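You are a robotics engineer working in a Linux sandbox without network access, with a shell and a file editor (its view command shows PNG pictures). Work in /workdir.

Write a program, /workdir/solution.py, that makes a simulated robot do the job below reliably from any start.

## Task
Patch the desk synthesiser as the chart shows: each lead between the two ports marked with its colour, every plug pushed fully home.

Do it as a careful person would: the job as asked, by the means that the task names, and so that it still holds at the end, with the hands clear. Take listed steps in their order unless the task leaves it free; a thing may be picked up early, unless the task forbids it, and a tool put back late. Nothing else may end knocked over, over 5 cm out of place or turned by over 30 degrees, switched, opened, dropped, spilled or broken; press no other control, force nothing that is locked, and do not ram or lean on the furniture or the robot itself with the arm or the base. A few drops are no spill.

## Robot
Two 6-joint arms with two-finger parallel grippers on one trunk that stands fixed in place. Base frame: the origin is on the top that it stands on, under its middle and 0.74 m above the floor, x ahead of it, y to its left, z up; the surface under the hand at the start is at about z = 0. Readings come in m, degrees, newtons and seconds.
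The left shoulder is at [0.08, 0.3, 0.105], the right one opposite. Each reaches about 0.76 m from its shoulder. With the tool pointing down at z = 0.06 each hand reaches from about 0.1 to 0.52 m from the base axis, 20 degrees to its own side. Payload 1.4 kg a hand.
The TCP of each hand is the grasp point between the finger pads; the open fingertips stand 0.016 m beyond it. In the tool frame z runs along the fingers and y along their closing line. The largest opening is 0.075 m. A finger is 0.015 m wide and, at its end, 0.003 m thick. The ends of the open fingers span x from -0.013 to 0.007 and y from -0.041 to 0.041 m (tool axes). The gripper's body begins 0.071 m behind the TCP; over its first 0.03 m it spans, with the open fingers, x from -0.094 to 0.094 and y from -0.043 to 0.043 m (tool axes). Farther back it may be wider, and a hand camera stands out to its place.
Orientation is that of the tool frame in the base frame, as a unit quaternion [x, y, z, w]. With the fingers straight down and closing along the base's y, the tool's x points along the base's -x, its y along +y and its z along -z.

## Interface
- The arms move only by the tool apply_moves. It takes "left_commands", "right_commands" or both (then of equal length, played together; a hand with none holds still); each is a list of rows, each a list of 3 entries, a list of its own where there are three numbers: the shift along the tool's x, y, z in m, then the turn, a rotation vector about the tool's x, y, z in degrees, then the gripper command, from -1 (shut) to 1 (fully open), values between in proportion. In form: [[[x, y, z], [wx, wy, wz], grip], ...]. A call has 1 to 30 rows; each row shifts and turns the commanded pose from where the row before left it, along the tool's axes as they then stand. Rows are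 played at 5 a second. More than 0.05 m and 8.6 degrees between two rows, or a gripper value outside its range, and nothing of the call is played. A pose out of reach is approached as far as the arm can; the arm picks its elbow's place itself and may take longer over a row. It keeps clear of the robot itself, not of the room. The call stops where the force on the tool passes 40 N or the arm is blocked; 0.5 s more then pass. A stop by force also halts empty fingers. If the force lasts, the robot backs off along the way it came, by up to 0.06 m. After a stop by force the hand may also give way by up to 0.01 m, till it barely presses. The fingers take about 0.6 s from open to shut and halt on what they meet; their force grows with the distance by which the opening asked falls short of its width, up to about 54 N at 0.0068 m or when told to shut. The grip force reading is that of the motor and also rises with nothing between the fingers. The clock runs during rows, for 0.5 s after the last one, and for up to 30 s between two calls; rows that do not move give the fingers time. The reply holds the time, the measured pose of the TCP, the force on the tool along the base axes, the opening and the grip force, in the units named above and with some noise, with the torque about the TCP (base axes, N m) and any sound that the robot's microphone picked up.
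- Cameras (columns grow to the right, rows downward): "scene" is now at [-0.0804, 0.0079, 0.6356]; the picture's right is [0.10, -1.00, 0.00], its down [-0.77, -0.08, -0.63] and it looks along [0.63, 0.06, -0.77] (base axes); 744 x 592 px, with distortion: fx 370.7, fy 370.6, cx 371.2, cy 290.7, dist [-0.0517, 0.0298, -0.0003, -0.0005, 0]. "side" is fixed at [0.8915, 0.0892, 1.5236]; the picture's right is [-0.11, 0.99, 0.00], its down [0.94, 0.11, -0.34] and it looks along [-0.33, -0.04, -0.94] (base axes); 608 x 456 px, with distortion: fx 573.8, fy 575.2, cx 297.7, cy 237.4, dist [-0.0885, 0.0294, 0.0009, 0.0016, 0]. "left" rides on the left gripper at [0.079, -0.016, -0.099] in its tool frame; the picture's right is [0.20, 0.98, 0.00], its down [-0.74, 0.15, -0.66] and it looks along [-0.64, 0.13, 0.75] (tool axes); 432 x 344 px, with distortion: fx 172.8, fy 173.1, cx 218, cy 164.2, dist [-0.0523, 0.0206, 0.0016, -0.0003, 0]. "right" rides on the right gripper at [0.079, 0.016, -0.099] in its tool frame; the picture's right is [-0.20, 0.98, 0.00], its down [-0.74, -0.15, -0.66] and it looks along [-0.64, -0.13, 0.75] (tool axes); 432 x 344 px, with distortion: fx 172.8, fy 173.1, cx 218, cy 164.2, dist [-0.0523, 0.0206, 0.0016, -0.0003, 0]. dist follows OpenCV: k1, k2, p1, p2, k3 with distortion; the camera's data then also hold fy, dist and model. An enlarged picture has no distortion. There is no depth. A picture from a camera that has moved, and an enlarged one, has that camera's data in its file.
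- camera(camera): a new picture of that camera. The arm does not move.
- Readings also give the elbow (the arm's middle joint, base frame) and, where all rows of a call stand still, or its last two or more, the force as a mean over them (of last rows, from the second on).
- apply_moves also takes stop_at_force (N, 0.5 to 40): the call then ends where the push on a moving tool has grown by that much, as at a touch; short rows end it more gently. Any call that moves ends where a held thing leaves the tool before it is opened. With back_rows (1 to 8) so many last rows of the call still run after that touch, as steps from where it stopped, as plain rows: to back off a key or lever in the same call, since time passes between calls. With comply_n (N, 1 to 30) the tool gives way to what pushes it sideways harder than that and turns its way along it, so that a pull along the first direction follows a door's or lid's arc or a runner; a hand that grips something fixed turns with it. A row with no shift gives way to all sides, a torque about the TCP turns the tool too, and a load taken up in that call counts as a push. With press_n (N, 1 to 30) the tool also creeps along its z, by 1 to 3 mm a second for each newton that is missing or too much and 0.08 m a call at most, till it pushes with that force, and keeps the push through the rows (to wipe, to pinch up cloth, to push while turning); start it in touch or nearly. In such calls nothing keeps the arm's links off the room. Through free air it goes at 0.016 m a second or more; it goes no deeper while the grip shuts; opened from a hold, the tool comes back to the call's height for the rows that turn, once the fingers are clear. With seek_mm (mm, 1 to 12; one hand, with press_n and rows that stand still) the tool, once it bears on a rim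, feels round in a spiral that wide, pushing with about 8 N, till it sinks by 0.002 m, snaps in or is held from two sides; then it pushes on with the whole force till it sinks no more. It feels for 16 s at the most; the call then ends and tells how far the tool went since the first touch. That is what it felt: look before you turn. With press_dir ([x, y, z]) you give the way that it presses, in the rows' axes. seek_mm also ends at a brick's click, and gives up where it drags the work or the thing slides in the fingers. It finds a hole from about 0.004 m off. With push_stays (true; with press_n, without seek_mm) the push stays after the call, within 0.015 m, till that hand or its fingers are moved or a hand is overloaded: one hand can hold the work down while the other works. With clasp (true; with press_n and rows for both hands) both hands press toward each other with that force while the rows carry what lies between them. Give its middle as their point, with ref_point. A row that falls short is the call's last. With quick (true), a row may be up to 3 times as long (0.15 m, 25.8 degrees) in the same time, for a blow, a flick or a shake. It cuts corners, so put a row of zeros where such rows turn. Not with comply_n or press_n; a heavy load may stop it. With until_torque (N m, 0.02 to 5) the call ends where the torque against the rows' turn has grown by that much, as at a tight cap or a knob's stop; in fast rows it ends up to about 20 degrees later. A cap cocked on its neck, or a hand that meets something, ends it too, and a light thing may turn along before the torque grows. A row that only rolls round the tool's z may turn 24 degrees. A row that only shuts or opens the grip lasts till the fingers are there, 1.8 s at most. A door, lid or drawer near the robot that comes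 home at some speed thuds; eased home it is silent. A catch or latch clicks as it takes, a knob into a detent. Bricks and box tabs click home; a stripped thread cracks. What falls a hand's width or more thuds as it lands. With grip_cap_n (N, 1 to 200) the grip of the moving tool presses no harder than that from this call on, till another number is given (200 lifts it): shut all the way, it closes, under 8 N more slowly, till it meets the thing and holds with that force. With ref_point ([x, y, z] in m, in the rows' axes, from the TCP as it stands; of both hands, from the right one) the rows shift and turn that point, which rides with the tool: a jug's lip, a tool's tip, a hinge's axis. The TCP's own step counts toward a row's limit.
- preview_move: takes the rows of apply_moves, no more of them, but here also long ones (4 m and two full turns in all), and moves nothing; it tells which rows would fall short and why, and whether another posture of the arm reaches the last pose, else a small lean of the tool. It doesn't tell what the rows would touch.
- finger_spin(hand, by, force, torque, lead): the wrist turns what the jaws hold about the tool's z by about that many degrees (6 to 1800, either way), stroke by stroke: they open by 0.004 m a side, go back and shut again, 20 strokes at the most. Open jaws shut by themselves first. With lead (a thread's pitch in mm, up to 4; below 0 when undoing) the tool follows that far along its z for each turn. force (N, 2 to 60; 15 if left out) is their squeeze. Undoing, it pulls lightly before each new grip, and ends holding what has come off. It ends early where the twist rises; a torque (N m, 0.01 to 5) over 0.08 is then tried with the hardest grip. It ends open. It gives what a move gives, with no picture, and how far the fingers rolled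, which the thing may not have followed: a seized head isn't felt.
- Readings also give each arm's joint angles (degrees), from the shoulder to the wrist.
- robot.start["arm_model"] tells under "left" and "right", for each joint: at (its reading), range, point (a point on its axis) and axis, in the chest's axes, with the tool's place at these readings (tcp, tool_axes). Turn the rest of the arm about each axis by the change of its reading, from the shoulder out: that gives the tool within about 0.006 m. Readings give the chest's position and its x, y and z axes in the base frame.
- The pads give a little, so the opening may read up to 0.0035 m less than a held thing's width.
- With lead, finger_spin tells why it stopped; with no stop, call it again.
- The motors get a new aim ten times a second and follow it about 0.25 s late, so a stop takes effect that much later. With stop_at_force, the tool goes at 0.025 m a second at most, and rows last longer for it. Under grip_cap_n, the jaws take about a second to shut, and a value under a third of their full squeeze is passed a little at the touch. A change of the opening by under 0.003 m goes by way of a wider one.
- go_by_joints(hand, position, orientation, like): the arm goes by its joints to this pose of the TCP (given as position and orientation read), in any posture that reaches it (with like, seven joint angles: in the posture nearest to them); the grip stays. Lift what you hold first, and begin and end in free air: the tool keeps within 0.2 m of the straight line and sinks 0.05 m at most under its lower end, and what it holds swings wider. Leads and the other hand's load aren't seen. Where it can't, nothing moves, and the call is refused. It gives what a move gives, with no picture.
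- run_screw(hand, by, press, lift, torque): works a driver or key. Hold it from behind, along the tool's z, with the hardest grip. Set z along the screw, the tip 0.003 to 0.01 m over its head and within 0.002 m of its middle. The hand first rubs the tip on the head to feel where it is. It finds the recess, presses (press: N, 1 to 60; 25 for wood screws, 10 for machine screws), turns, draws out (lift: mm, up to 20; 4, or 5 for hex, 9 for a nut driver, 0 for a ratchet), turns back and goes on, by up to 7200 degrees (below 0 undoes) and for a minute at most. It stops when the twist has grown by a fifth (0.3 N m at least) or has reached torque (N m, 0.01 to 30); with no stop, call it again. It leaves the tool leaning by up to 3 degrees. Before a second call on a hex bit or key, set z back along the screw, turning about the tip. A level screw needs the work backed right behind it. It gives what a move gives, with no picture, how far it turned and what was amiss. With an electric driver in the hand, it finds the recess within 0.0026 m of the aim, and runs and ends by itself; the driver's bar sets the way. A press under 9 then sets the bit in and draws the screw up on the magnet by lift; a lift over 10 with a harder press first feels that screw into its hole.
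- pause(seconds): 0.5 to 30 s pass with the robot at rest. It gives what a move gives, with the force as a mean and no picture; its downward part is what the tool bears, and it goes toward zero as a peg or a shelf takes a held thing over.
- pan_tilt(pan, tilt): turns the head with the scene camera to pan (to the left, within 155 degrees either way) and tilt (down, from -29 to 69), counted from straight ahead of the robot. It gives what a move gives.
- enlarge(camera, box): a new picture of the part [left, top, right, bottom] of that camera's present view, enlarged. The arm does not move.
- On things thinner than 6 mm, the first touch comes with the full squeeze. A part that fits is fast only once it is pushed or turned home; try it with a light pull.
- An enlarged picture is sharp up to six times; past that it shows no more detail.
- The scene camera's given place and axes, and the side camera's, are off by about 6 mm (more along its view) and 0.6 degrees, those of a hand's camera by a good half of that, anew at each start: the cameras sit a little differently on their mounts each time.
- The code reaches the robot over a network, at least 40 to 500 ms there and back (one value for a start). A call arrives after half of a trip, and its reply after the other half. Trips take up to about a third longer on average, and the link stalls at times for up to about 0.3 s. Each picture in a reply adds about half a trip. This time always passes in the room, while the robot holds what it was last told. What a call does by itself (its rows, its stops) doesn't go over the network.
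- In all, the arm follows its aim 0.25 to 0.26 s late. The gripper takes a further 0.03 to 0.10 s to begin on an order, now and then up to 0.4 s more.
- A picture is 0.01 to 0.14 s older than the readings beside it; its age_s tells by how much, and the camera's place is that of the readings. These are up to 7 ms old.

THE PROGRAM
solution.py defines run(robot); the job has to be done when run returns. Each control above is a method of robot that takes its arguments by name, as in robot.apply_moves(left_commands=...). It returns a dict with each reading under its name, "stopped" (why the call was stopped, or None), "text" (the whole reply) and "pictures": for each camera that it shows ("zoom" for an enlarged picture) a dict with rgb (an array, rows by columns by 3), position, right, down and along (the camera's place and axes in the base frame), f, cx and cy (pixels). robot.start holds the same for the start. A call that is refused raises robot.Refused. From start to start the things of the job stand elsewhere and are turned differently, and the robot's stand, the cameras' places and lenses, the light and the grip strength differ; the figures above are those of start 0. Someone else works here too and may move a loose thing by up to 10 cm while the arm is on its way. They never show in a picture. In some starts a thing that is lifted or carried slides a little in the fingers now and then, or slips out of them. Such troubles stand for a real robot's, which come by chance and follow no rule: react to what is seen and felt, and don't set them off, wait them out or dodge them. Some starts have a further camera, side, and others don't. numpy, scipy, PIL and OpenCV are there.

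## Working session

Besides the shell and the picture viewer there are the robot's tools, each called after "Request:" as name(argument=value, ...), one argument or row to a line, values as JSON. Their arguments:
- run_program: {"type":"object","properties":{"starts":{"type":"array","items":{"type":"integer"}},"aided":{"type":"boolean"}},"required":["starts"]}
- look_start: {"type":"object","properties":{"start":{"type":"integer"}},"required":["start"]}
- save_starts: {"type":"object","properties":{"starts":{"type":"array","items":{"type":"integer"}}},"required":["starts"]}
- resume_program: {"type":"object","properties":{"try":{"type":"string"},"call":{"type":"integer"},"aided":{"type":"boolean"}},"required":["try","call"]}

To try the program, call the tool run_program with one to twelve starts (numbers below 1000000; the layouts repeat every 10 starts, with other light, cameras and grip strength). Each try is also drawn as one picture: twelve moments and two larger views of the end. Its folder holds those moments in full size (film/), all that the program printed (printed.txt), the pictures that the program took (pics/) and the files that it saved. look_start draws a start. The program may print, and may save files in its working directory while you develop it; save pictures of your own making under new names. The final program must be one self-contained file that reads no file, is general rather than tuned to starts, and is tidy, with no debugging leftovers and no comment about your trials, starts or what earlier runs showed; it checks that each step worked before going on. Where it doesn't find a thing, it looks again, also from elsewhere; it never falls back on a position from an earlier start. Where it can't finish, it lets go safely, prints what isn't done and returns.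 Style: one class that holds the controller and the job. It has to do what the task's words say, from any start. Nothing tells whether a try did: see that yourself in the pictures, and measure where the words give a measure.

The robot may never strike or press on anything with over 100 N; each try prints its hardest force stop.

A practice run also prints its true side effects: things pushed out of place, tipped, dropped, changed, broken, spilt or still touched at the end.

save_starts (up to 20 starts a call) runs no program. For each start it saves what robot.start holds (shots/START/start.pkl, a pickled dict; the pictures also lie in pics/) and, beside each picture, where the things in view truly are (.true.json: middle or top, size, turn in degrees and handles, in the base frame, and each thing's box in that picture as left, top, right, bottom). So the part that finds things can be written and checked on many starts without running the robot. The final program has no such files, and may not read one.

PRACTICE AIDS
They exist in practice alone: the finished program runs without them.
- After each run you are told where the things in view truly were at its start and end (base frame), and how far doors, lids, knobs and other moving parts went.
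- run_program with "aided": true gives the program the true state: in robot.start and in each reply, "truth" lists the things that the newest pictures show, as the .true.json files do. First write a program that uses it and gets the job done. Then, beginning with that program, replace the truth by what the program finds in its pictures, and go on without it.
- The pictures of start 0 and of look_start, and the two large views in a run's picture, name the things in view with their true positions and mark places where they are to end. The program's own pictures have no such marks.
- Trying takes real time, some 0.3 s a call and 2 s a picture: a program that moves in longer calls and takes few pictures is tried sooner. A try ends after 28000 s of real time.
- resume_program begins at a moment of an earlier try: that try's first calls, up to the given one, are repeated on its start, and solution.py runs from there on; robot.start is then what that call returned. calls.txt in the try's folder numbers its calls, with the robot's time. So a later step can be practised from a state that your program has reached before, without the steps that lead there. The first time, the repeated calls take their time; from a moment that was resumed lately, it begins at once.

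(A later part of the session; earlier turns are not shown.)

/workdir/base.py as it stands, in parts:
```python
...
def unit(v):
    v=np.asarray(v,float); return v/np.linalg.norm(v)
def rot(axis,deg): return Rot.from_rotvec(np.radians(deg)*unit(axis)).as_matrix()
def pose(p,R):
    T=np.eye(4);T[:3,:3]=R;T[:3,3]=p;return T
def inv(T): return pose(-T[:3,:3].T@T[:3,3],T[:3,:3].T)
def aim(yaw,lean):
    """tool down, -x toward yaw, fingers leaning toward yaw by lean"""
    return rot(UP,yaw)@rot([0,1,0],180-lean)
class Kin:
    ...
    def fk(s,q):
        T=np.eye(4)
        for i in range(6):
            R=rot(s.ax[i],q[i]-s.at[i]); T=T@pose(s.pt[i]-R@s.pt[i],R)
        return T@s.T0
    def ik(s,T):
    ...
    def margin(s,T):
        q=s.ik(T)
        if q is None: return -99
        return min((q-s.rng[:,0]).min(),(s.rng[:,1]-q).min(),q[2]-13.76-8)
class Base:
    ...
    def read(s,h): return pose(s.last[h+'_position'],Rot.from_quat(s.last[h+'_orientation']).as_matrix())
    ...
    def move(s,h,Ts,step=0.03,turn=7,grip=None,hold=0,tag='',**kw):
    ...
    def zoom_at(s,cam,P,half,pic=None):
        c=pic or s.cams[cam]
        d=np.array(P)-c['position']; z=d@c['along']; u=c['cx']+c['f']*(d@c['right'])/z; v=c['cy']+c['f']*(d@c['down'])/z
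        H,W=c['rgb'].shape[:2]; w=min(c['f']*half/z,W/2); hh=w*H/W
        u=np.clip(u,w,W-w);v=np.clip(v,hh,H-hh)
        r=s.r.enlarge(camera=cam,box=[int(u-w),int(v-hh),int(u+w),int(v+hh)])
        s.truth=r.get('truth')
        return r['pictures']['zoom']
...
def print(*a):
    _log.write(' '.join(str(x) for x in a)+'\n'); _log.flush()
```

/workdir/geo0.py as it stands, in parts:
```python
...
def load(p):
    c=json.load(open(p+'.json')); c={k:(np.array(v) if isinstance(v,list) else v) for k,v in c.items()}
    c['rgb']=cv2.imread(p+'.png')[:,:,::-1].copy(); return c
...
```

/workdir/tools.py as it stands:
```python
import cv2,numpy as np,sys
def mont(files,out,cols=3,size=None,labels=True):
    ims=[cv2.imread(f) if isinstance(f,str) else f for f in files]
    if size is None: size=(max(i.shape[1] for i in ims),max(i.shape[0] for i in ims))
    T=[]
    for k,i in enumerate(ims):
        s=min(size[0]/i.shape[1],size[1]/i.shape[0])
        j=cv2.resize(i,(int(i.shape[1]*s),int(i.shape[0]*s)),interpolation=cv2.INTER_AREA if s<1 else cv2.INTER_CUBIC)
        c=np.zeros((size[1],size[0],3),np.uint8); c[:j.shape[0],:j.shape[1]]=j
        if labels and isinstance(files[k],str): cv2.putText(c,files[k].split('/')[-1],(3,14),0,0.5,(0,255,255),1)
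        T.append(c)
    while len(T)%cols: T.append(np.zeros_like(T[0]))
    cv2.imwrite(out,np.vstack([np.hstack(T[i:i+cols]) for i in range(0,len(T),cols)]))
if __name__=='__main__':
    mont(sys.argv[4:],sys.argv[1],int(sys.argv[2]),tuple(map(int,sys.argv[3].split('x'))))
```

```bash
cd /workdir; for d in $(ls -d runs/* | tail -4); do echo $d; grep -v 'hover\|lift' $d/log.txt | sed 's/ q \[[^]]*\]//' | cut -c1-330;  done; python3 tools.py tmp/m.png 6 320x255 $(for d in $(ls -d runs/* | tail -4); do ls $d/pics/*.png | grep -v 000_; done)
```

```text
runs/006_start0
5.5 down right p [ 0.4229 -0.2138  0.0267] err [0.9 0.  4.6] [-0.2 -0.7  0.3] F [0.4, -0.4, 3.3] w 0.0379 0.0  
6.7 shut right p [ 0.4219 -0.2134  0.027 ] err [-0.1  0.4  4.9] [ 0.2 -0.5  0.3] F [0.5, 0.1, 1.9] w 0.0128 53.8  
     local [10.8  0.1 21.5] lean 36.2 [([0.374, -0.192, 0.016], 90), ([0.422, -0.192, 0.016], 90)]
     local [10.1  0.2 21.9] lean 36.3 [([0.371, -0.192, 0.016], 90), ([0.421, -0.192, 0.079], 90)]
16.6 over right p [0.5009 0.0168 0.1271] err [-2.1 -3.2  2.1] [-0.1  0.2  0. ] F [-5.9, -3.7, -2.1] w 0.0128 54.5  
     local [15.8 -2.2 19.9] lean 56.9 [([0.448, -0.178, 0.028], 60), ([0.505, 0.024, 0.103], 1)]
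17.6 adj right p [0.5008 0.0158 0.1216] err [-0.2 -0.2  2.6] [-0.1  0.3 -0.1] F [2.0, -0.6, 1.3] w 0.0128 53.7  
     local [15.8 -1.1 20.8] lean 56.9 [([0.448, -0.178, 0.028], 60), ([0.504, 0.024, 0.097], 1)]
18.6 adj right p [0.4995 0.013  0.1163] err [-0.5  1.  -2.7] [-0.3  0.8 -0.1] F [3.6, 1.3, 1.0] w 0.0128 54.3  
     local [15.6  0.8 22.4] lean 56.5 [([0.448, -0.178, 0.028], 60), ([0.501, 0.023, 0.091], 1)]
19.6 adj right p [0.4998 0.0092 0.1155] err [-2.2  0.2 -9.5] [-0.8  1.3 -0.4] F [-1.9, -0.2, -1.3] w 0.0128 54.0  
     local [15.7  1.  22.4] lean 55.9 [([0.448, -0.178, 0.028], 60), ([0.501, 0.019, 0.09], 1)]
22.0 dn right p [0.5006 0.0097 0.116 ] err [-1.4  0.7 -4. ] [-0.6  0.9 -0.3] F [0.9, 1.1, 0.5] w 0.0128 53.8  
     local [15.6  0.8 21.7] lean 56.2 [([0.448, -0.178, 0.028], 60), ([0.502, 0.019, 0.091], 1)]
23.1 dn right p [0.5019 0.0094 0.1134] err [-0.1  0.4 -1.6] [-0.5  0.5 -0.4] F [3.2, 2.1, 1.8] w 0.0128 53.8  
     local [14.9  0.3 21.7] lean 56.4 [([0.448, -0.178, 0.028], 60), ([0.504, 0.019, 0.089], 1)]
24.5 dn right p [0.5026 0.0105 0.1133] err [0.6 1.5 3.3] [ 0.2  0.1 -0. ] F [4.4, 1.6, 2.3] w 0.0128 53.9  
     local [15.1  0.1 21.4] lean 57.2 [([0.448, -0.178, 0.028], 60), ([0.505, 0.02, 0.089], 1)]
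25.7 dn right p [0.5036 0.0117 0.113 ] err [1.6 2.7 8. ] [ 0.5 -0.4  0.1] F [3.7, 1.5, 3.2] w 0.0128 54.7  
     local [15.1  0.2 21. ] lean 57.6 [([0.448, -0.178, 0.028], 60), ([0.506, 0.021, 0.089], 1)]
26.8 dn right p [0.5039 0.0123 0.1125] err [ 1.9  3.3 12.5] [ 1.2 -0.8  0.3] F [1.3, 0.3, 3.7] w 0.0128 53.0  
     local [14.7 -0.4 21. ] lean 58.3 [([0.448, -0.178, 0.028], 60), ([0.507, 0.022, 0.089], 2)]
28.0 dn right p [0.5036 0.0132 0.1122] err [ 1.6  4.2 17.2] [ 1.6 -1.2  0.4] F [1.7, 0.5, 5.1] w 0.0128 54.4  
     local [14.5 -0.5 20.9] lean 58.9 [([0.448, -0.178, 0.028], 60), ([0.507, 0.023, 0.089], 3)]
29.2 dn right p [0.5045 0.0136 0.1117] err [ 2.5  4.6 21.7] [ 2.  -1.4  0.6] F [3.6, 1.4, 5.3] w 0.0128 53.8  
     local [14.5 -0.7 20.2] lean 59.3 [([0.448, -0.178, 0.028], 60), ([0.508, 0.023, 0.089], 3)]
30.3 dn right p [0.5042 0.0147 0.1115] err [ 2.2  5.7 26.5] [ 2.6 -1.8  0.9] F [2.2, -0.3, 7.0] w 0.0128 53.9  
     local [14.5 -1.  19.9] lean 60.0 [([0.448, -0.178, 0.028], 60), ([0.508, 0.024, 0.089], 4)]
31.5 dn right p [0.5055 0.0162 0.1108] err [ 3.5  7.2 30.8] [ 3.1 -2.5  1. ] F [1.3, -0.8, 7.8] w 0.0128 53.6  
     local [14.3 -1.6 19.1] lean 60.6 [([0.448, -0.178, 0.028], 60), ([0.51, 0.025, 0.089], 5)]
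33.5 open right p [0.5031 0.011  0.0896] err [1.1 2.  9.6] [ 1.  -0.5  0.2] F [2.3, 1.4, 1.8] w 0.0302 0.0  
     local [11.4  4.2 33.9] lean 58.1 [([0.444, -0.175, 0.028], 58), ([0.505, 0.034, 0.062], 90)]
34.9 back right p [ 0.4932 -0.0369  0.1105] err [ 4.2  2.7 -2.2] [ 0.1 -0.2 -0.4] F [3.8, 1.8, 0.4] w 0.0302 0.0  
     local [ 1.9  7.5 86.4] lean 57.1 [([0.444, -0.175, 0.028], 58), ([0.505, 0.034, 0.062], 90)]
runs/006_start2
5.3 down right p [ 0.4228 -0.2148  0.0253] err [ 0.8 -1.   3.2] [-0.5 -0.5  0.3] F [-2.2, 2.0, 3.1] w 0.0381 0.0  
6.3 shut right p [ 0.4224 -0.2149  0.0245] err [ 0.4 -1.1  2.4] [-0.4 -0.4  0.2] F [1.5, 0.5, 1.8] w 0.0122 52.2  
     local [13.6  4.6 20.3] lean 35.6 [([0.374, -0.192, 0.016], 90), ([0.427, -0.192, 0.016], 91)]
     local [12.7  4.4 20.2] lean 35.7 [([0.37, -0.192, 0.016], 90), ([0.424, -0.192, 0.08], 91)]
15.8 over right p [0.5022 0.0179 0.1269] err [-0.8 -2.1  1.9] [ 0.3 -0.2 -0. ] F [-8.8, -4.0, -2.4] w 0.0122 51.4  
     local [16.9 -1.1 22. ] lean 51.3 [([0.434, -0.177, 0.025], 65), ([0.505, 0.024, 0.1], 3)]
16.7 adj right p [0.5017 0.0157 0.1226] err [ 0.7 -0.3  0.6] [ 0.1  0.1 -0.3] F [1.4, 0.8, 2.1] w 0.0122 52.2  
     local [16.2  0.9 23.8] lean 51.1 [([0.434, -0.177, 0.025], 65), ([0.503, 0.024, 0.095], 3)]
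17.5 adj right p [0.5018 0.0133 0.1201] err [ 0.8  1.3 -3.9] [-0.1  0.3 -0.3] F [3.2, 2.9, 0.4] w 0.0122 52.2  
     local [16.5  2.  24.3] lean 50.8 [([0.434, -0.177, 0.025], 65), ([0.502, 0.022, 0.092], 4)]
18.4 adj right p [0.4998 0.0098 0.1197] err [-2.2 -0.2 -9.3] [-0.6  1.1 -0.5] F [2.3, 0.8, -1.0] w 0.0122 51.8  
     local [16.9  1.6 24.5] lean 50.1 [([0.434, -0.177, 0.025], 64), ([0.5, 0.018, 0.091], 5)]
19.8  right p [0.5019 0.011  0.1202] err [-0.1  1.  -2.8] [-0.4  0.6 -0.5] F [2.6, 1.7, 0.6] w 0.0123 52.5  
     local [16.7  0.8 24.1] lean 50.5 [([0.434, -0.177, 0.025], 64), ([0.503, 0.019, 0.092], 4)]
27.1 seek right p [0.4982 0.0137 0.0973] err [ -3.8   3.7 -25.7] [ 5.2 -0.5  2.2] F [-0.8, -0.1, 0.5] w 0.0123 52.2 stopped in row 4 (right hand): it sank and bears again, or is held from two sides; the commanded pose is now the measured one ['the right tool went since the first touch: [0.0, 0.0002, -0.0078]', 'stopped in row 4 
     local [16.7 -1.4 20.5] lean 56.2 [([0.434, -0.177, 0.025], 66), ([0.501, 0.021, 0.072], 3)]
28.5 open right p [0.4979 0.0136 0.0969] err [-0.3 -0.1 -0.4] [-0.1  0.  -0.2] F [1.6, 0.7, 1.2] w 0.0304 0.0  
     local [16.9 -0.9 19.5] lean 56.0 [([0.434, -0.177, 0.026], 64), ([0.5, 0.02, 0.072], 1)]
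29.5 back right p [ 0.4898 -0.03    0.1297] err [ 3.7  1.3 -5.4] [-0.8 -0.1 -0.8] F [3.1, 1.8, -0.6] w 0.0304 0.1  
     local [18.7  2.4 74.6] lean 55.4 [([0.434, -0.177, 0.026], 64), ([0.499, 0.02, 0.072], 1)]
runs/006_start3
5.3 down right p [ 0.4228 -0.2138  0.0258] err [0.8 0.  3.7] [-0.4 -0.5  0.3] F [-0.1, 0.3, 2.7] w 0.0379 0.4  
6.4 shut right p [ 0.4235 -0.2141  0.0255] err [ 1.5 -0.3  3.4] [-0.2 -0.7  0.2] F [-0.8, -0.3, 2.8] w 0.0127 51.9  
     local [12.4 -0.5 20.6] lean 35.8 [([0.374, -0.192, 0.016], 90), ([0.423, -0.192, 0.016], 90)]
     local [12.  -0.3 21.1] lean 36.1 [([0.371, -0.192, 0.016], 90), ([0.419, -0.192, 0.079], 90)]
15.8 over right p [0.4993 0.0162 0.1249] err [-3.7 -3.8 -0.1] [0.  0.5 0.3] F [-7.4, -4.0, -2.3] w 0.0129 52.2  
     local [11.8  1.4 19.4] lean 53.9 [([0.449, -0.178, 0.028], 60), ([0.5, 0.025, 0.104], 1)]
16.7 adj right p [0.5038 0.0153 0.1221] err [-2.2  0.3  4.1] [0.1 0.1 0. ] F [3.2, 2.2, 2.2] w 0.0129 51.7  
     local [11.4  3.7 22. ] lean 54.1 [([0.449, -0.179, 0.028], 59), ([0.503, 0.027, 0.1], 1)]
17.5 adj right p [0.5043 0.0086 0.1149] err [-1.7  0.6 -0.1] [-0.4  0.5 -0.3] F [0.7, -0.1, 0.6] w 0.0129 51.9  
     local [11.7  2.9 21. ] lean 53.5 [([0.449, -0.178, 0.028], 59), ([0.504, 0.019, 0.093], 1)]
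18.4 adj right p [0.5042 0.0088 0.1151] err [-0.8 -0.2 -3.9] [-0.4  0.6 -0.2] F [-0.3, 0.1, -0.4] w 0.0129 52.1  
     local [11.9  2.7 21. ] lean 53.5 [([0.449, -0.178, 0.028], 59), ([0.504, 0.019, 0.093], 1)]
19.9  right p [0.5043 0.0087 0.1115] err [-0.7 -0.3 -1.5] [-0.3  0.4 -0.2] F [5.7, 3.1, 2.1] w 0.0129 51.5  
     local [11.5  2.9 20.7] lean 53.6 [([0.449, -0.178, 0.028], 59), ([0.504, 0.019, 0.09], 1)]
38.4 seek right p [0.5089 0.0154 0.1042] err [ 3.9  6.4 -8.8] [ 7.6 -6.8  2.8] F [-6.2, -6.2, 11.4] w 0.0126 52.3  ['the right tool went since the first touch: [0.0024, 0.0022, -0.0023]']
     local [ 8.5  1.1 18.9] lean 63.1 [([0.449, -0.178, 0.028], 59), ([0.512, 0.028, 0.088], 10)]
39.9 open right p [0.5133 0.0144 0.0929] err [  4.4  -1.  -11.3] [-1.7  0.  -1.4] F [-0.4, 0.1, 0.4] w 0.0298 0.1 stopped in row 1 (right hand): the force on the tool passed its limit at 40 N (the readings are from after the stop); the commanded pose is now the measured one ['stops so far: 1, the hardest at 40 N', 'stopped in ro
     local [14.9 15.9 34.5] lean 61.5 [([0.446, -0.176, 0.029], 57), ([0.506, 0.04, 0.062], 90)]
41.0 back right p [ 0.5028 -0.0332  0.1216] err [ 2.1 -0.7 -6.6] [-0.6  0.5 -0.3] F [5.1, 2.5, -0.4] w 0.0298 0.1  ['stops so far: 1, the hardest at 40 N']
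     local [15.5 19.6 91.1] lean 60.8 [([0.446, -0.176, 0.029], 57), ([0.506, 0.04, 0.062], 90)]
runs/006_start4
3.6  right p [ 0.4679 -0.0336  0.2507] err [-2.1 -3.6  0.7] [ 0.   0.4 -1. ] F [-7.0, -3.5, -5.2] w 0.0153 0.2  
7.5  left p [0.469  0.0625 0.2503] err [-1.   2.5  0.3] [0.3 0.3 0.5] F [-7.7, 1.3, -3.8] w 0.0151 0.0  
9.1  left p [0.4668 0.0421 0.2505] err [-3.2  2.1  0.5] [ 0.   0.3 -0.4] F [-3.2, 1.7, -2.4] w 0.0151 0.0  
10.6  left p [0.467  0.0272 0.2496] err [-3.   2.2 -0.4] [ 0.   0.4 -0.3] F [-3.8, 1.3, -3.2] w 0.0151 0.1  
12.1  left p [0.4671 0.0173 0.2494] err [-2.9  2.3 -0.6] [ 0.2  0.3 -0.3] F [-4.6, 1.4, -2.6] w 0.0151 0.0  
13.4  left p [0.466  0.0105 0.2501] err [-4.   2.5  0.1] [ 0.1  0.4 -0.4] F [-3.2, 2.5, -3.2] w 0.0151 0.0  
14.5  left p [0.4666 0.0055 0.2488] err [-3.4  2.5 -1.2] [ 0.2  0.4 -0.4] F [-4.8, 2.5, -2.1] w 0.0151 0.0  
15.6  left p [0.4665 0.0003 0.2494] err [-3.5  2.3 -0.6] [ 0.2  0.3 -0.3] F [-5.1, 3.5, -3.0] w 0.0151 0.0  
```

View /workdir/tmp/m.png

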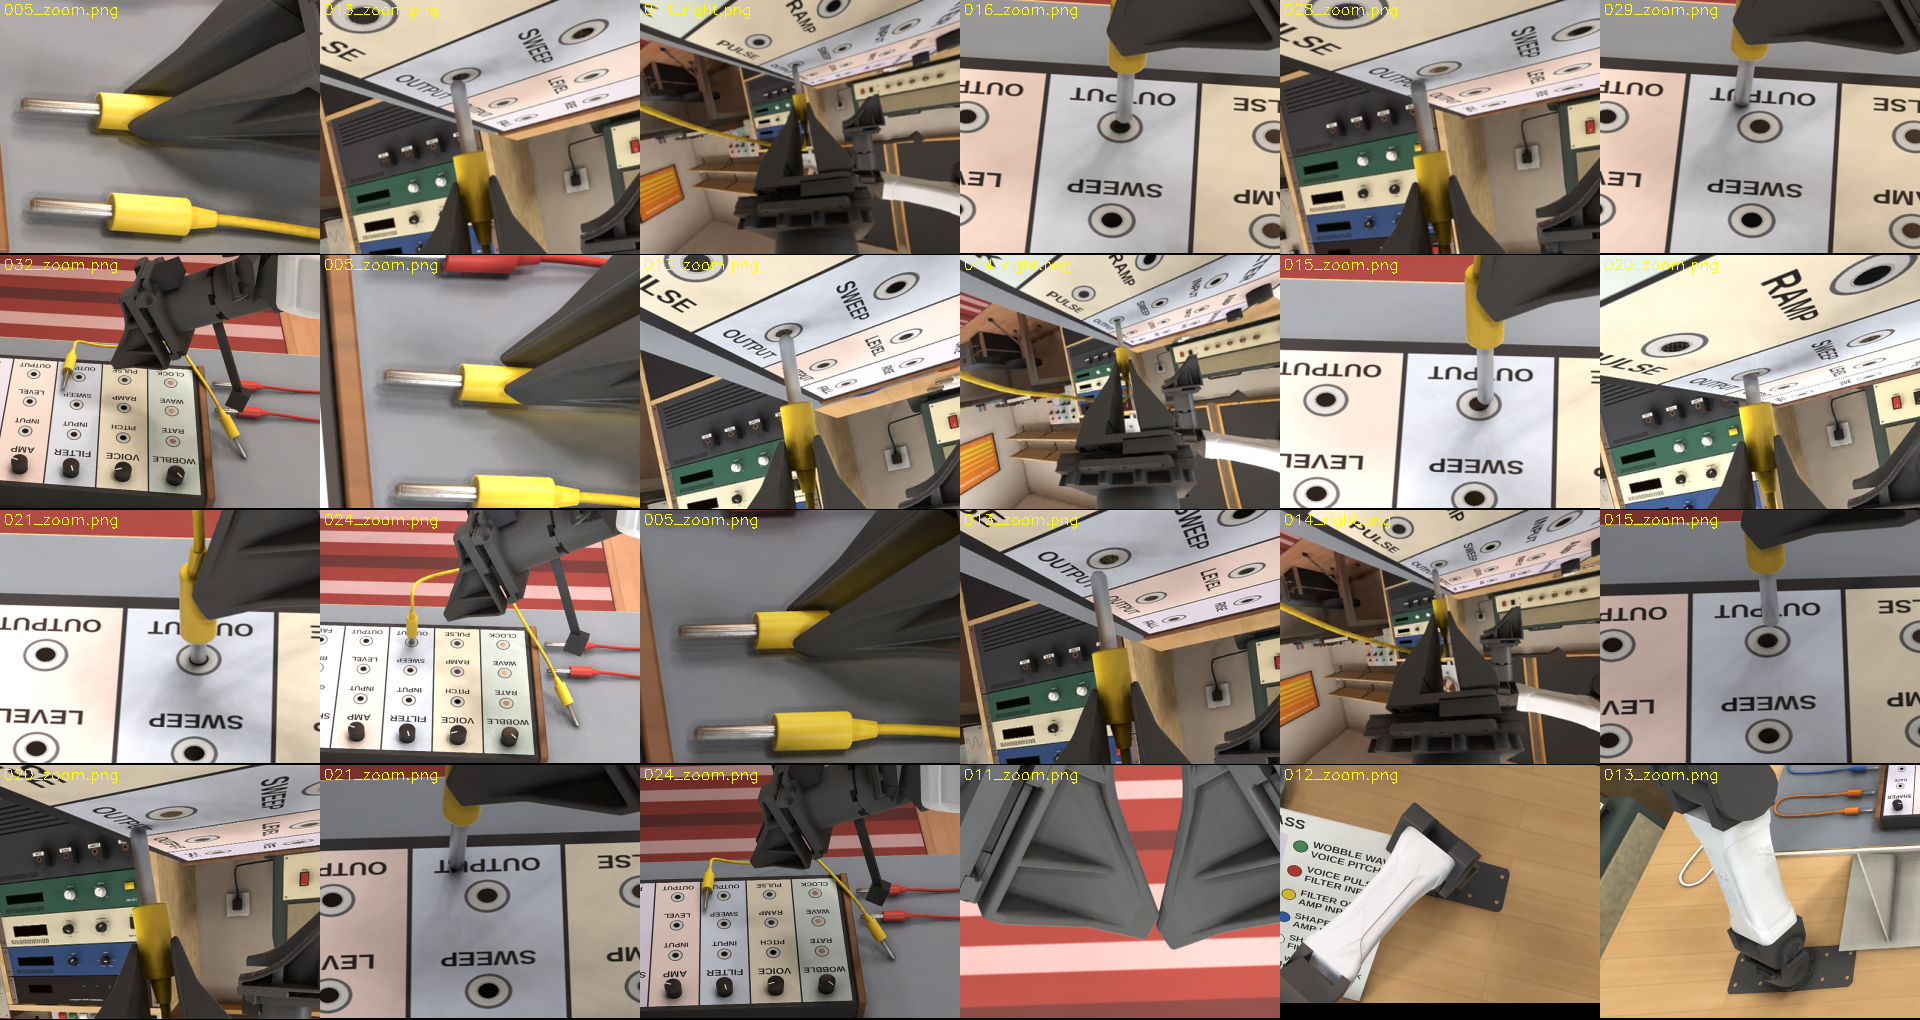

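```bash
cd /workdir; cat > e5.py <<'EOF'
def run(robot):
    b=Base(robot); b.cams=dict(robot.start['pictures'])
    rng=np.random.default_rng(1)
    D={'scene':[b.zoom_at('scene',[0.43,0.02,0.055],0.17),b.zoom_at('scene',[0.45,0.02,0.055],0.13),b.zoom_at('scene',[0.45,0.02,0.055],0.35)],'views':[],'moves':[]}
    def mv(h,T,**k):
        b.move(h,T,**k); D['moves'].append((h,b.cmd[h].copy(),b.read(h),b.q(h),b.last[h+'_ft_force'],b.last[h+'_moment'],k.get('tag'),b.last['time']))
    for h,sg in (('right',-1),('left',1)):
        K=b.kin[h]; home=b.cmd[h].copy(); n=0
        while n<22:
            T=pose([rng.uniform(0.4,0.56),0.02+sg*rng.uniform(0.0,0.2),rng.uniform(0.13,0.24)],aim(-sg*rng.uniform(-100,100),rng.uniform(-35,50))@rot([1,0,0],rng.uniform(-30,30)))
            if K.margin(T)<8: continue
            q=K.ik(T)
            if q[0]>24: continue
            c=T[:3,:3]@[0.079,-sg*0.016,-0.099]+T[:3,3]; v=T[:3,:3]@unit([-0.45,sg*0.1,0.89])
            if v@unit(np.array([0.45,0.02,0.055])-c)<np.cos(np.radians(22)): continue
            q0=K.ik(b.cmd[h]); m=int(abs(q-q0).max()/6)+1
            mv(h,[K.fk(q0+(q-q0)*(i+1)/m) for i in range(m)],turn=8.5,step=0.049,tag='view'); n+=1
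            p=robot.enlarge(camera=h,box=[98,30,338,221])['pictures']['zoom']
            D['views'].append((h,p,len(D['moves'])-1))
        T0=pose([0.48,0.02+sg*0.06,0.14],aim(-sg*70,40))
        mv(h,T0,tag='base'); q0=K.ik(T0)
        for i in range(50):
            q=q0+rng.normal(size=6)*[0.6,0.8,0.8,1.2,1.2,1.2]
            mv(h,K.fk(q),tag='small%d'%(i%2),hold=2*(i%2))
            if i<16:
                p=robot.enlarge(camera=h,box=[128,20,308,163])['pictures']['zoom']
                D['views'].append((h,p,len(D['moves'])-1))
        mv(h,[pose([0.42,sg*0.25,0.14],aim(0,20)),home],tag='home')
    pickle.dump(D,open('data.pkl','wb'))
EOF
cat base.py e5.py > solution.py
```

```text
(no output)
```

Request:
run_program(
  starts=[2,3,7],
)

```text
start 2: the program ran to its end; ended at 302 s after 228 calls; force stops 0; side effects: none; picture: runs/007_start2/film.png
truly, at the start (base frame, m): green synthesiser lead middle [0.222, -0.467, 0.003]; green patch plug middle [0.334, -0.466, 0.007], turned 54.0 degrees; green patch plug middle [0.324, -0.513, 0.007], turned -78.0 degrees; red synthesiser lead middle [0.518, -0.301, 0.012]; red patch plug middle [0.494, -0.192, 0.016], turned 155.0 degrees; red patch plug middle [0.542, -0.192, 0.016], turned 25.0 degrees; yellow synthesiser lead middle [0.398, -0.301, 0.012]; yellow patch plug middle [0.374, -0.192, 0.016], turned 148.0 degrees; yellow patch plug middle [0.422, -0.192, 0.016], turned 32.0 degrees; blue synthesiser lead middle [0.518, 0.341, 0.012]; blue patch plug middle [0.542, 0.232, 0.016], turned -24.0 degrees; blue patch plug middle [0.494, 0.232, 0.016], turned -149.0 degrees; white synthesiser lead middle [0.29, 0.57, 0.003]; white patch plug middle [0.401, 0.562, 0.007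], turned 50.0 degrees; white patch plug middle [0.388, 0.516, 0.007], turned -82.0 degrees; orange synthesiser lead middle [0.398, 0.341, 0.012]
truly, at the end (base frame, m): green synthesiser lead middle [0.222, -0.467, 0.003]; green patch plug middle [0.334, -0.466, 0.007], turned 54.0 degrees; green patch plug middle [0.324, -0.513, 0.007], turned -78.0 degrees; red synthesiser lead middle [0.518, -0.301, 0.012]; red patch plug middle [0.494, -0.192, 0.016], turned 155.0 degrees; red patch plug middle [0.542, -0.192, 0.016], turned 25.0 degrees; yellow synthesiser lead middle [0.398, -0.301, 0.012]; yellow patch plug middle [0.374, -0.192, 0.016], turned 148.0 degrees; yellow patch plug middle [0.422, -0.192, 0.016], turned 32.0 degrees; blue synthesiser lead middle [0.518, 0.341, 0.012]; blue patch plug middle [0.542, 0.232, 0.016], turned -24.0 degrees; blue patch plug middle [0.494, 0.232, 0.016], turned -149.0 degrees; white synthesiser lead middle [0.29, 0.57, 0.003]; white patch plug middle [0.401, 0.562, 0.007], turned 50.0 degrees; white patch plug middle [0.388, 0.516, 0.007], turned -82.0 degrees; orange synthesiser lead middle [0.398, 0.341, 0.012]

start 3: the program ran to its end; ended at 311 s after 228 calls; force stops 0; side effects: none; picture: runs/007_start3/film.png
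truly, at the start (base frame, m): green synthesiser lead middle [0.221, -0.539, 0.003]; green patch plug middle [0.299, -0.46, 0.007], turned 100.0 degrees; green patch plug middle [0.325, -0.5, 0.007], turned -32.0 degrees; red synthesiser lead middle [0.518, -0.301, 0.012]; red patch plug middle [0.494, -0.192, 0.016], turned 155.0 degrees; red patch plug middle [0.542, -0.192, 0.016], turned 25.0 degrees; yellow synthesiser lead middle [0.398, -0.301, 0.012]; yellow patch plug middle [0.374, -0.192, 0.016], turned 148.0 degrees; yellow patch plug middle [0.422, -0.192, 0.016], turned 32.0 degrees; blue synthesiser lead middle [0.518, 0.341, 0.012]; blue patch plug middle [0.542, 0.232, 0.016], turned -24.0 degrees; blue patch plug middle [0.494, 0.232, 0.016], turned -149.0 degrees; white synthesiser lead middle [0.095, 0.46, 0.003]; white patch plug middle [0.194, 0.514, 0.007], turned 82.0 degrees; white patch plug middle [0.207, 0.467, 0.007], turned -50.0 degrees; orange synthesiser lead middle [0.398, 0.341, 0.012]
truly, at the end (base frame, m): green synthesiser lead middle [0.221, -0.539, 0.003]; green patch plug middle [0.299, -0.46, 0.007], turned 100.0 degrees; green patch plug middle [0.325, -0.5, 0.007], turned -32.0 degrees; red synthesiser lead middle [0.518, -0.301, 0.012]; red patch plug middle [0.494, -0.192, 0.016], turned 155.0 degrees; red patch plug middle [0.542, -0.192, 0.016], turned 25.0 degrees; yellow synthesiser lead middle [0.398, -0.301, 0.012]; yellow patch plug middle [0.374, -0.192, 0.016], turned 148.0 degrees; yellow patch plug middle [0.422, -0.192, 0.016], turned 32.0 degrees; blue synthesiser lead middle [0.518, 0.341, 0.012]; blue patch plug middle [0.542, 0.232, 0.016], turned -24.0 degrees; blue patch plug middle [0.494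, 0.232, 0.016], turned -149.0 degrees; white synthesiser lead middle [0.095, 0.46, 0.003]; white patch plug middle [0.194, 0.514, 0.007], turned 82.0 degrees; white patch plug middle [0.207, 0.467, 0.007], turned -50.0 degrees; orange synthesiser lead middle [0.398, 0.341, 0.012]

start 7: the program ran to its end; ended at 298 s after 228 calls; force stops 0; side effects: none; picture: runs/007_start7/film.png
truly, at the start (base frame, m): green synthesiser lead middle [0.321, -0.559, 0.003]; green patch plug middle [0.393, -0.474, 0.007], turned 123.0 degrees; green patch plug middle [0.422, -0.512, 0.007], turned 122.0 degrees; red synthesiser lead middle [0.518, -0.301, 0.012]; red patch plug middle [0.494, -0.192, 0.016], turned 155.0 degrees; red patch plug middle [0.542, -0.192, 0.016], turned 25.0 degrees; yellow synthesiser lead middle [0.398, -0.301, 0.012]; yellow patch plug middle [0.374, -0.192, 0.016], turned 148.0 degrees; yellow patch plug middle [0.422, -0.192, 0.016], turned 32.0 degrees; blue synthesiser lead middle [0.518, 0.341, 0.012]; blue patch plug middle [0.542, 0.232, 0.016], turned -24.0 degrees; blue patch plug middle [0.494, 0.232, 0.016], turned -149.0 degrees; white synthesiser lead middle [0.33, 0.541, 0.003]; white patch plug middle [0.442, 0.538, 0.007], turned 53.0 degrees; white patch plug middle [0.431, 0.491, 0.007], turned -79.0 degrees; orange synthesiser lead middle [0.398, 0.341, 0.012]
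truly, at the end (base frame, m): green synthesiser lead middle [0.321, -0.559, 0.003]; green patch plug middle [0.393, -0.474, 0.007], turned 123.0 degrees; green patch plug middle [0.422, -0.512, 0.007], turned 122.0 degrees; red synthesiser lead middle [0.518, -0.301, 0.012]; red patch plug middle [0.494, -0.192, 0.016], turned 155.0 degrees; red patch plug middle [0.542, -0.192, 0.016], turned 25.0 degrees; yellow synthesiser lead middle [0.398, -0.301, 0.012]; yellow patch plug middle [0.374, -0.192, 0.016], turned 148.0 degrees; yellow patch plug middle [0.422, -0.192, 0.016], turned 32.0 degrees; blue synthesiser lead middle [0.518, 0.341, 0.012]; blue patch plug middle [0.542, 0.232, 0.016], turned -24.0 degrees; blue patch plug middle [0.494, 0.232, 0.016], turned -149.0 degrees; white synthesiser lead middle [0.33, 0.541, 0.003]; white patch plug middle [0.442, 0.538, 0.007], turned 53.0 degrees; white patch plug middle [0.431, 0.491, 0.007], turned -79.0 degrees; orange synthesiser lead middle [0.398, 0.341, 0.012]
```

```bash
cd /workdir; cat > vis.py <<'EOF'
import numpy as np, cv2, pickle
from scipy.spatial.transform import Rotation as Rot
from scipy.optimize import least_squares
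import builtins,os
src=open('/workdir/base.py').read().split('_log=open')[0]; exec(src)
def view(p):
    R=Rot.from_matrix(np.array([p['right'],p['down'],p['along']]).T).as_matrix()
    return dict(rgb=p['rgb'],T=pose(p['position'],R),f=np.array([p['f'],p.get('fy',p['f'])]),c=np.array([p['cx'],p['cy']]),dist=p.get('dist'))
def project(v,P,T=None):
    T=v['T'] if T is None else T
    L=(P-T[:3,3])@T[:3,:3]; n=L[...,:2]/np.maximum(L[...,2:],1e-4)
    if v['dist'] is not None:
        r=np.minimum((n*n).sum(-1,keepdims=True),4); n=n*(1+v['dist'][0]*r+v['dist'][1]*r*r)
    return n*v['f']+v['c']
def ortho(v,xs,ys,z,img=None):
    P=np.stack(np.broadcast_arrays(xs[:,None],ys[None,:],z),-1)
    return cv2.remap(v['rgb'] if img is None else img,project(v,P).astype('f4'),None,cv2.INTER_LINEAR)
EOF
python3 - <<'EOF'
from vis import *
D=pickle.load(open('runs/007_start2/data.pkl','rb'))
v=view(D['scene'][0])
im=ortho(v,np.arange(0.312,0.552,0.00025),np.arange(-0.16,0.2,0.00025),0.055)
for x in range(0,im.shape[1],80): cv2.putText(im,str(x//4-180),(x,10),0,0.4,(255,255,0));cv2.line(im,(x,0),(x,20),(255,255,0))
for x in range(0,im.shape[0],80): cv2.putText(im,str(x//4-140),(0,x),0,0.4,(255,255,0));cv2.line(im,(0,x),(30,x),(255,255,0))
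cv2.imwrite('tmp/m.png',im[:,:,::-1])
EOF
```

```text
(no output)
```

View /workdir/tmp/m.png

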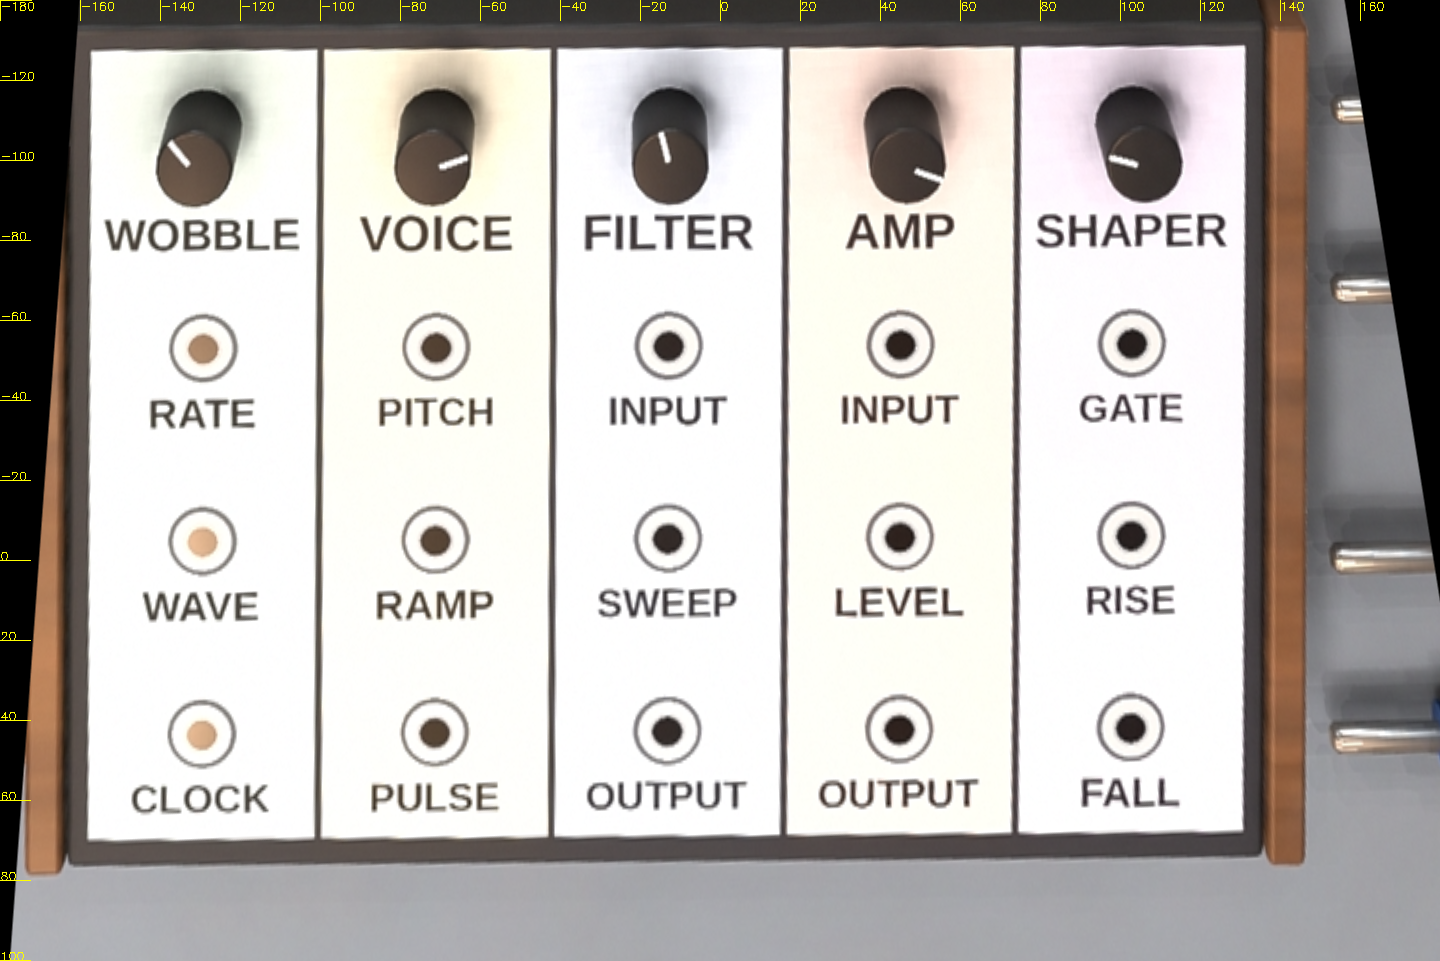

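```bash
cd /workdir; cat > cal0.py <<'EOF'
from vis import *
C0=np.array([0.452,0.02,0.055])
PORTS=np.array([[0.048*(r-1),0.058*(c-2),0] for c in range(5) for r in range(3)])+C0
def ink(im,k):
    g=cv2.cvtColor(im,cv2.COLOR_RGB2GRAY).astype('f4')
    bg=cv2.morphologyEx(g,cv2.MORPH_CLOSE,np.ones((k,k)))
    return (bg-g)/(bg+20)
def peak(m):
    _,s,_,(u,v)=cv2.minMaxLoc(m)
    if not(0<u<m.shape[1]-1 and 0<v<m.shape[0]-1): return 0,None
    f=lambda a,b,c:0.5*(a-c)/min(a-2*b+c,-1e-9)
    return s,np.array([v+f(*m[v-1:v+2,u]),u+f(*m[v,u-1:u+2])])
def nudge(T,x): return pose(T[:3,3]+x[:3],Rot.from_rotvec(x[3:]).as_matrix()@T[:3,:3])
def rings(v,reach,res=0.0004):
    g=np.arange(-27,28)*res; r=np.hypot(g[:,None],g)*1000
    t=(np.clip((3.8-r)/0.6+.5,0,1)*0.8+0.6*np.exp(-((r-8.1)/0.6)**2)).astype('f4')
    n=int(reach/res); G=np.arange(-27-n,28+n)*res; P=[];U=[]
    for p in PORTS:
        o=ortho(v,p[0]+G,p[1]+G,p[2])
        s,d=peak(cv2.matchTemplate(ink(o,27),t,cv2.TM_CCOEFF_NORMED))
        if s>0.6: P.append(p);U.append(project(v,p+np.append((d-n)*res,0)))
    return np.array(P),np.array(U)
def pnp(v,P,U):
    r=least_squares(lambda x:np.r_[(project(v,P,nudge(v['T'],x))-U).ravel(),x*1e-1],np.zeros(6),loss='soft_l1',f_scale=0.5)
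    v['T']=nudge(v['T'],r.x); return np.sqrt(np.mean(r.fun[:-6]**2))
if __name__=='__main__':
  for st in (2,3,7):
    D=pickle.load(open(f'runs/007_start{st}/data.pkl','rb'))
    for p in D['scene']:
        v=view(p);T0=v['T']
        for reach in (0.02,0.003): P,U=rings(v,reach); e=pnp(v,P,U)
        print('scene',len(P),round(e,2),(v['T'][:3,3]-T0[:3,3]).round(4),np.degrees(Rot.from_matrix(v['T'][:3,:3]@T0[:3,:3].T).as_rotvec()).round(2))
    out=[]
    for h,p,i in D['views']:
        v=view(p);T0=v['T']
        try:
            for reach in (0.02,0.01,0.003): P,U=rings(v,reach); e=pnp(v,P,U)
        except Exception: continue
        if len(P)<5 or e>0.6: continue
        m=D['moves'][i]; Tt=v['T']@inv(T0)@m[2]
        out.append((h,m,T0,v['T'],P,U,v['f'],v['c']))
        if st==2 and h=='right': print(m[6],len(P),round(e,2),m[3],(1000*(Tt[:3,3]-m[2][:3,3])).round(1),np.degrees(Rot.from_matrix(Tt[:3,:3]@m[2][:3,:3].T).as_rotvec()).round(1))
    pickle.dump(out,open(f'tmp/cal{st}.pkl','wb'))
EOF
python3 cal0.py
```

```text
scene 15 0.03 [0.0071 0.0052 0.0002] [0.6  0.1  0.21]
scene 14 0.04 [0.0072 0.005  0.0006] [0.61 0.12 0.22]
scene 15 0.01 [0.0069 0.0052 0.0002] [0.59 0.11 0.2 ]
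view 9 0.04 [ 21.7   9.7  94.5  47.9  81.  104. ] [-2.  -2.6 -2.7] [1.4 2.4 0.3]
view 14 0.04 [ 11.9  16.4  65.6  73.   58.4 -31. ] [-1.4 -3.5 -2.4] [1.4 1.8 0.1]
view 11 0.03 [21.6 25.2 85.  43.5 60.9 88.3] [-0.8 -5.3  0.3] [1.3 2.5 0.3]
view 15 0.03 [ 11.2   4.4  98.6  44.5  57.4 -31.4] [-0.4 -2.9 -3.7] [1.3 1.8 0.4]
view 14 0.05 [ 18.5  30.2  61.   63.7  59.7 108.2] [-0.  -4.4  0.7] [1.7 2.3 0.2]
view 12 0.05 [ 20.5  26.   59.6  70.5  77.1 109.1] [-3.4 -0.8 -1.3] [1.8 2.2 0.5]
view 14 0.02 [  9.6  12.7  84.2  55.3  52.9 -18. ] [-1.3 -3.3 -2.3] [1.4 1.9 0.3]
view 13 0.02 [ 18.9  12.   73.5  75.3  76.8 -57.5] [ 0.6 -4.3 -4.3] [ 1.3  1.9 -0.4]
view 15 0.03 [ 23.6  16.8  60.9  76.   80.7 -26.4] [-0.9 -5.9 -4.7] [ 1.   2.1 -0. ]
view 10 0.03 [21.6 25.6 66.7 63.6 71.  82.1] [-3.1 -2.2 -0.8] [1.3 2.5 0.5]
view 15 0.03 [ 15.2  11.1  90.9  53.2  49.1 -51. ] [ 0.7 -3.3 -2.6] [1.3 1.9 0.1]
view 12 0.03 [14.6 39.3 54.6 79.6 57.  70.4] [-0.7 -2.1  3.4] [ 2.   2.4 -0.3]
view 12 0.01 [ 21.6  35.   49.4  74.6  60.7 109.2] [ 0.1 -4.3  0.3] [1.6 2.5 0.1]
view 15 0.03 [  9.1  14.8  92.7  49.4  50.  -45.6] [ 0.7 -2.6 -2.1] [1.6 1.7 0. ]
view 12 0.03 [ 9.4 32.7 68.8 73.9 54.5 47. ] [ 0.5 -4.   4. ] [ 2.1  2.  -0.6]
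view 9 0.02 [ 14.8  30.4  69.6  73.7  62.4 105.9] [ 1.1 -2.6  2.5] [ 2.2  2.2 -0.7]
view 12 0.04 [19.1 30.7 65.8 74.7 63.7 82.2] [ 0.6 -3.7  2.9] [ 1.8  2.6 -0.6]
view 15 0.03 [ 10.9  15.4  82.1  65.6  57.1 -77. ] [ 1.8 -2.1 -2.5] [ 1.7  1.7 -0.3]
view 12 0.03 [ 17.9  14.4  84.8  50.3  49.3 -59.4] [ 2.2 -5.9 -3.7] [ 1.   1.9 -0. ]
view 11 0.02 [ 20.9  21.4  58.5  71.2  63.3 -50.4] [ 1.1 -5.9 -4.6] [ 1.  2. -0.]
view 11 0.09 [ 23.4   3.8  99.4  49.2  83.6 -34.4] [ 0.6 -5.5 -5.6] [1.  2.2 0. ]
small0 9 0.07 [ 25.4  29.6  69.1  49.6  63.5 -37.1] [ 1.2 -7.  -4.8] [0.5 2.2 0.1]
small1 9 0.06 [ 25.3  28.5  68.7  49.9  64.2 -36. ] [ 0.4 -5.8 -5.7] [0.5 2.3 0.4]
small0 8 0.01 [ 25.2  28.9  68.7  49.7  63.2 -37.7] [ 0.5 -5.5 -5.2] [0.5 2.1 0.4]
small1 13 0.11 [ 25.9  29.7  69.   50.7  63.2 -36.3] [ 2.1 -8.2 -4.8] [0.6 2.1 0. ]
small0 11 0.06 [ 25.5  30.   69.3  51.3  65.3 -37.4] [ 0.4 -5.4 -4.8] [0.6 2.2 0.3]
small1 12 0.1 [ 25.7  30.   70.   50.7  64.4 -35.4] [ 1.1 -6.6 -5.3] [0.6 2.2 0.2]
small0 9 0.08 [ 25.6  29.9  69.9  47.9  64.3 -35.9] [ 0.8 -6.7 -6.2] [0.5 2.4 0.2]
small1 12 0.09 [ 26.8  28.8  69.7  50.4  64.3 -37.8] [ 2.2 -8.  -5.8] [0.5 2.2 0. ]
small0 9 0.03 [ 24.   28.8  69.8  50.4  63.  -37.9] [ 0.6 -5.6 -5. ] [0.6 2.1 0.3]
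small1 12 0.09 [ 25.5  28.7  68.9  51.   63.9 -38.1] [ 1.6 -7.8 -5.7] [0.6 2.2 0. ]
small0 9 0.05 [ 25.   28.7  69.7  50.3  64.1 -36.5] [ 0.4 -5.8 -5.4] [0.6 2.2 0.4]
small1 13 0.09 [ 26.2  28.8  69.7  51.3  63.4 -37.7] [ 1.9 -8.1 -4.9] [ 0.5  2.2 -0.1]
small0 13 0.12 [ 26.3  30.   68.7  51.4  63.8 -36.6] [ 2.  -7.8 -4.7] [0.6 2.2 0.1]
small1 13 0.1 [ 25.7  29.4  68.7  51.4  63.6 -36.3] [ 0.4 -5.4 -5.6] [0.6 2.2 0.4]
small0 9 0.03 [ 24.9  29.5  70.2  50.9  65.5 -36.4] [ 0.6 -6.  -4.8] [0.7 2.2 0.2]
small1 13 0.11 [ 25.7  29.3  69.6  51.2  64.4 -35.8] [ 1.8 -8.  -5.7] [0.6 2.3 0.1]
scene 15 0.02 [ 0.0016  0.0009 -0.0031] [ 0.29  0.11 -0.14]
scene 15 0.08 [ 0.002   0.0006 -0.0026] [ 0.31  0.15 -0.12]
scene 15 0.02 [ 0.0015  0.0008 -0.0031] [ 0.28  0.12 -0.14]
scene 15 0.02 [-0.001   0.0012  0.0009] [ 0.07 -0.25  0.38]
scene 14 0.04 [-0.0013  0.0014  0.0008] [ 0.06 -0.27  0.37]
scene 15 0.02 [-0.0011  0.0012  0.001 ] [ 0.06 -0.23  0.37]
```

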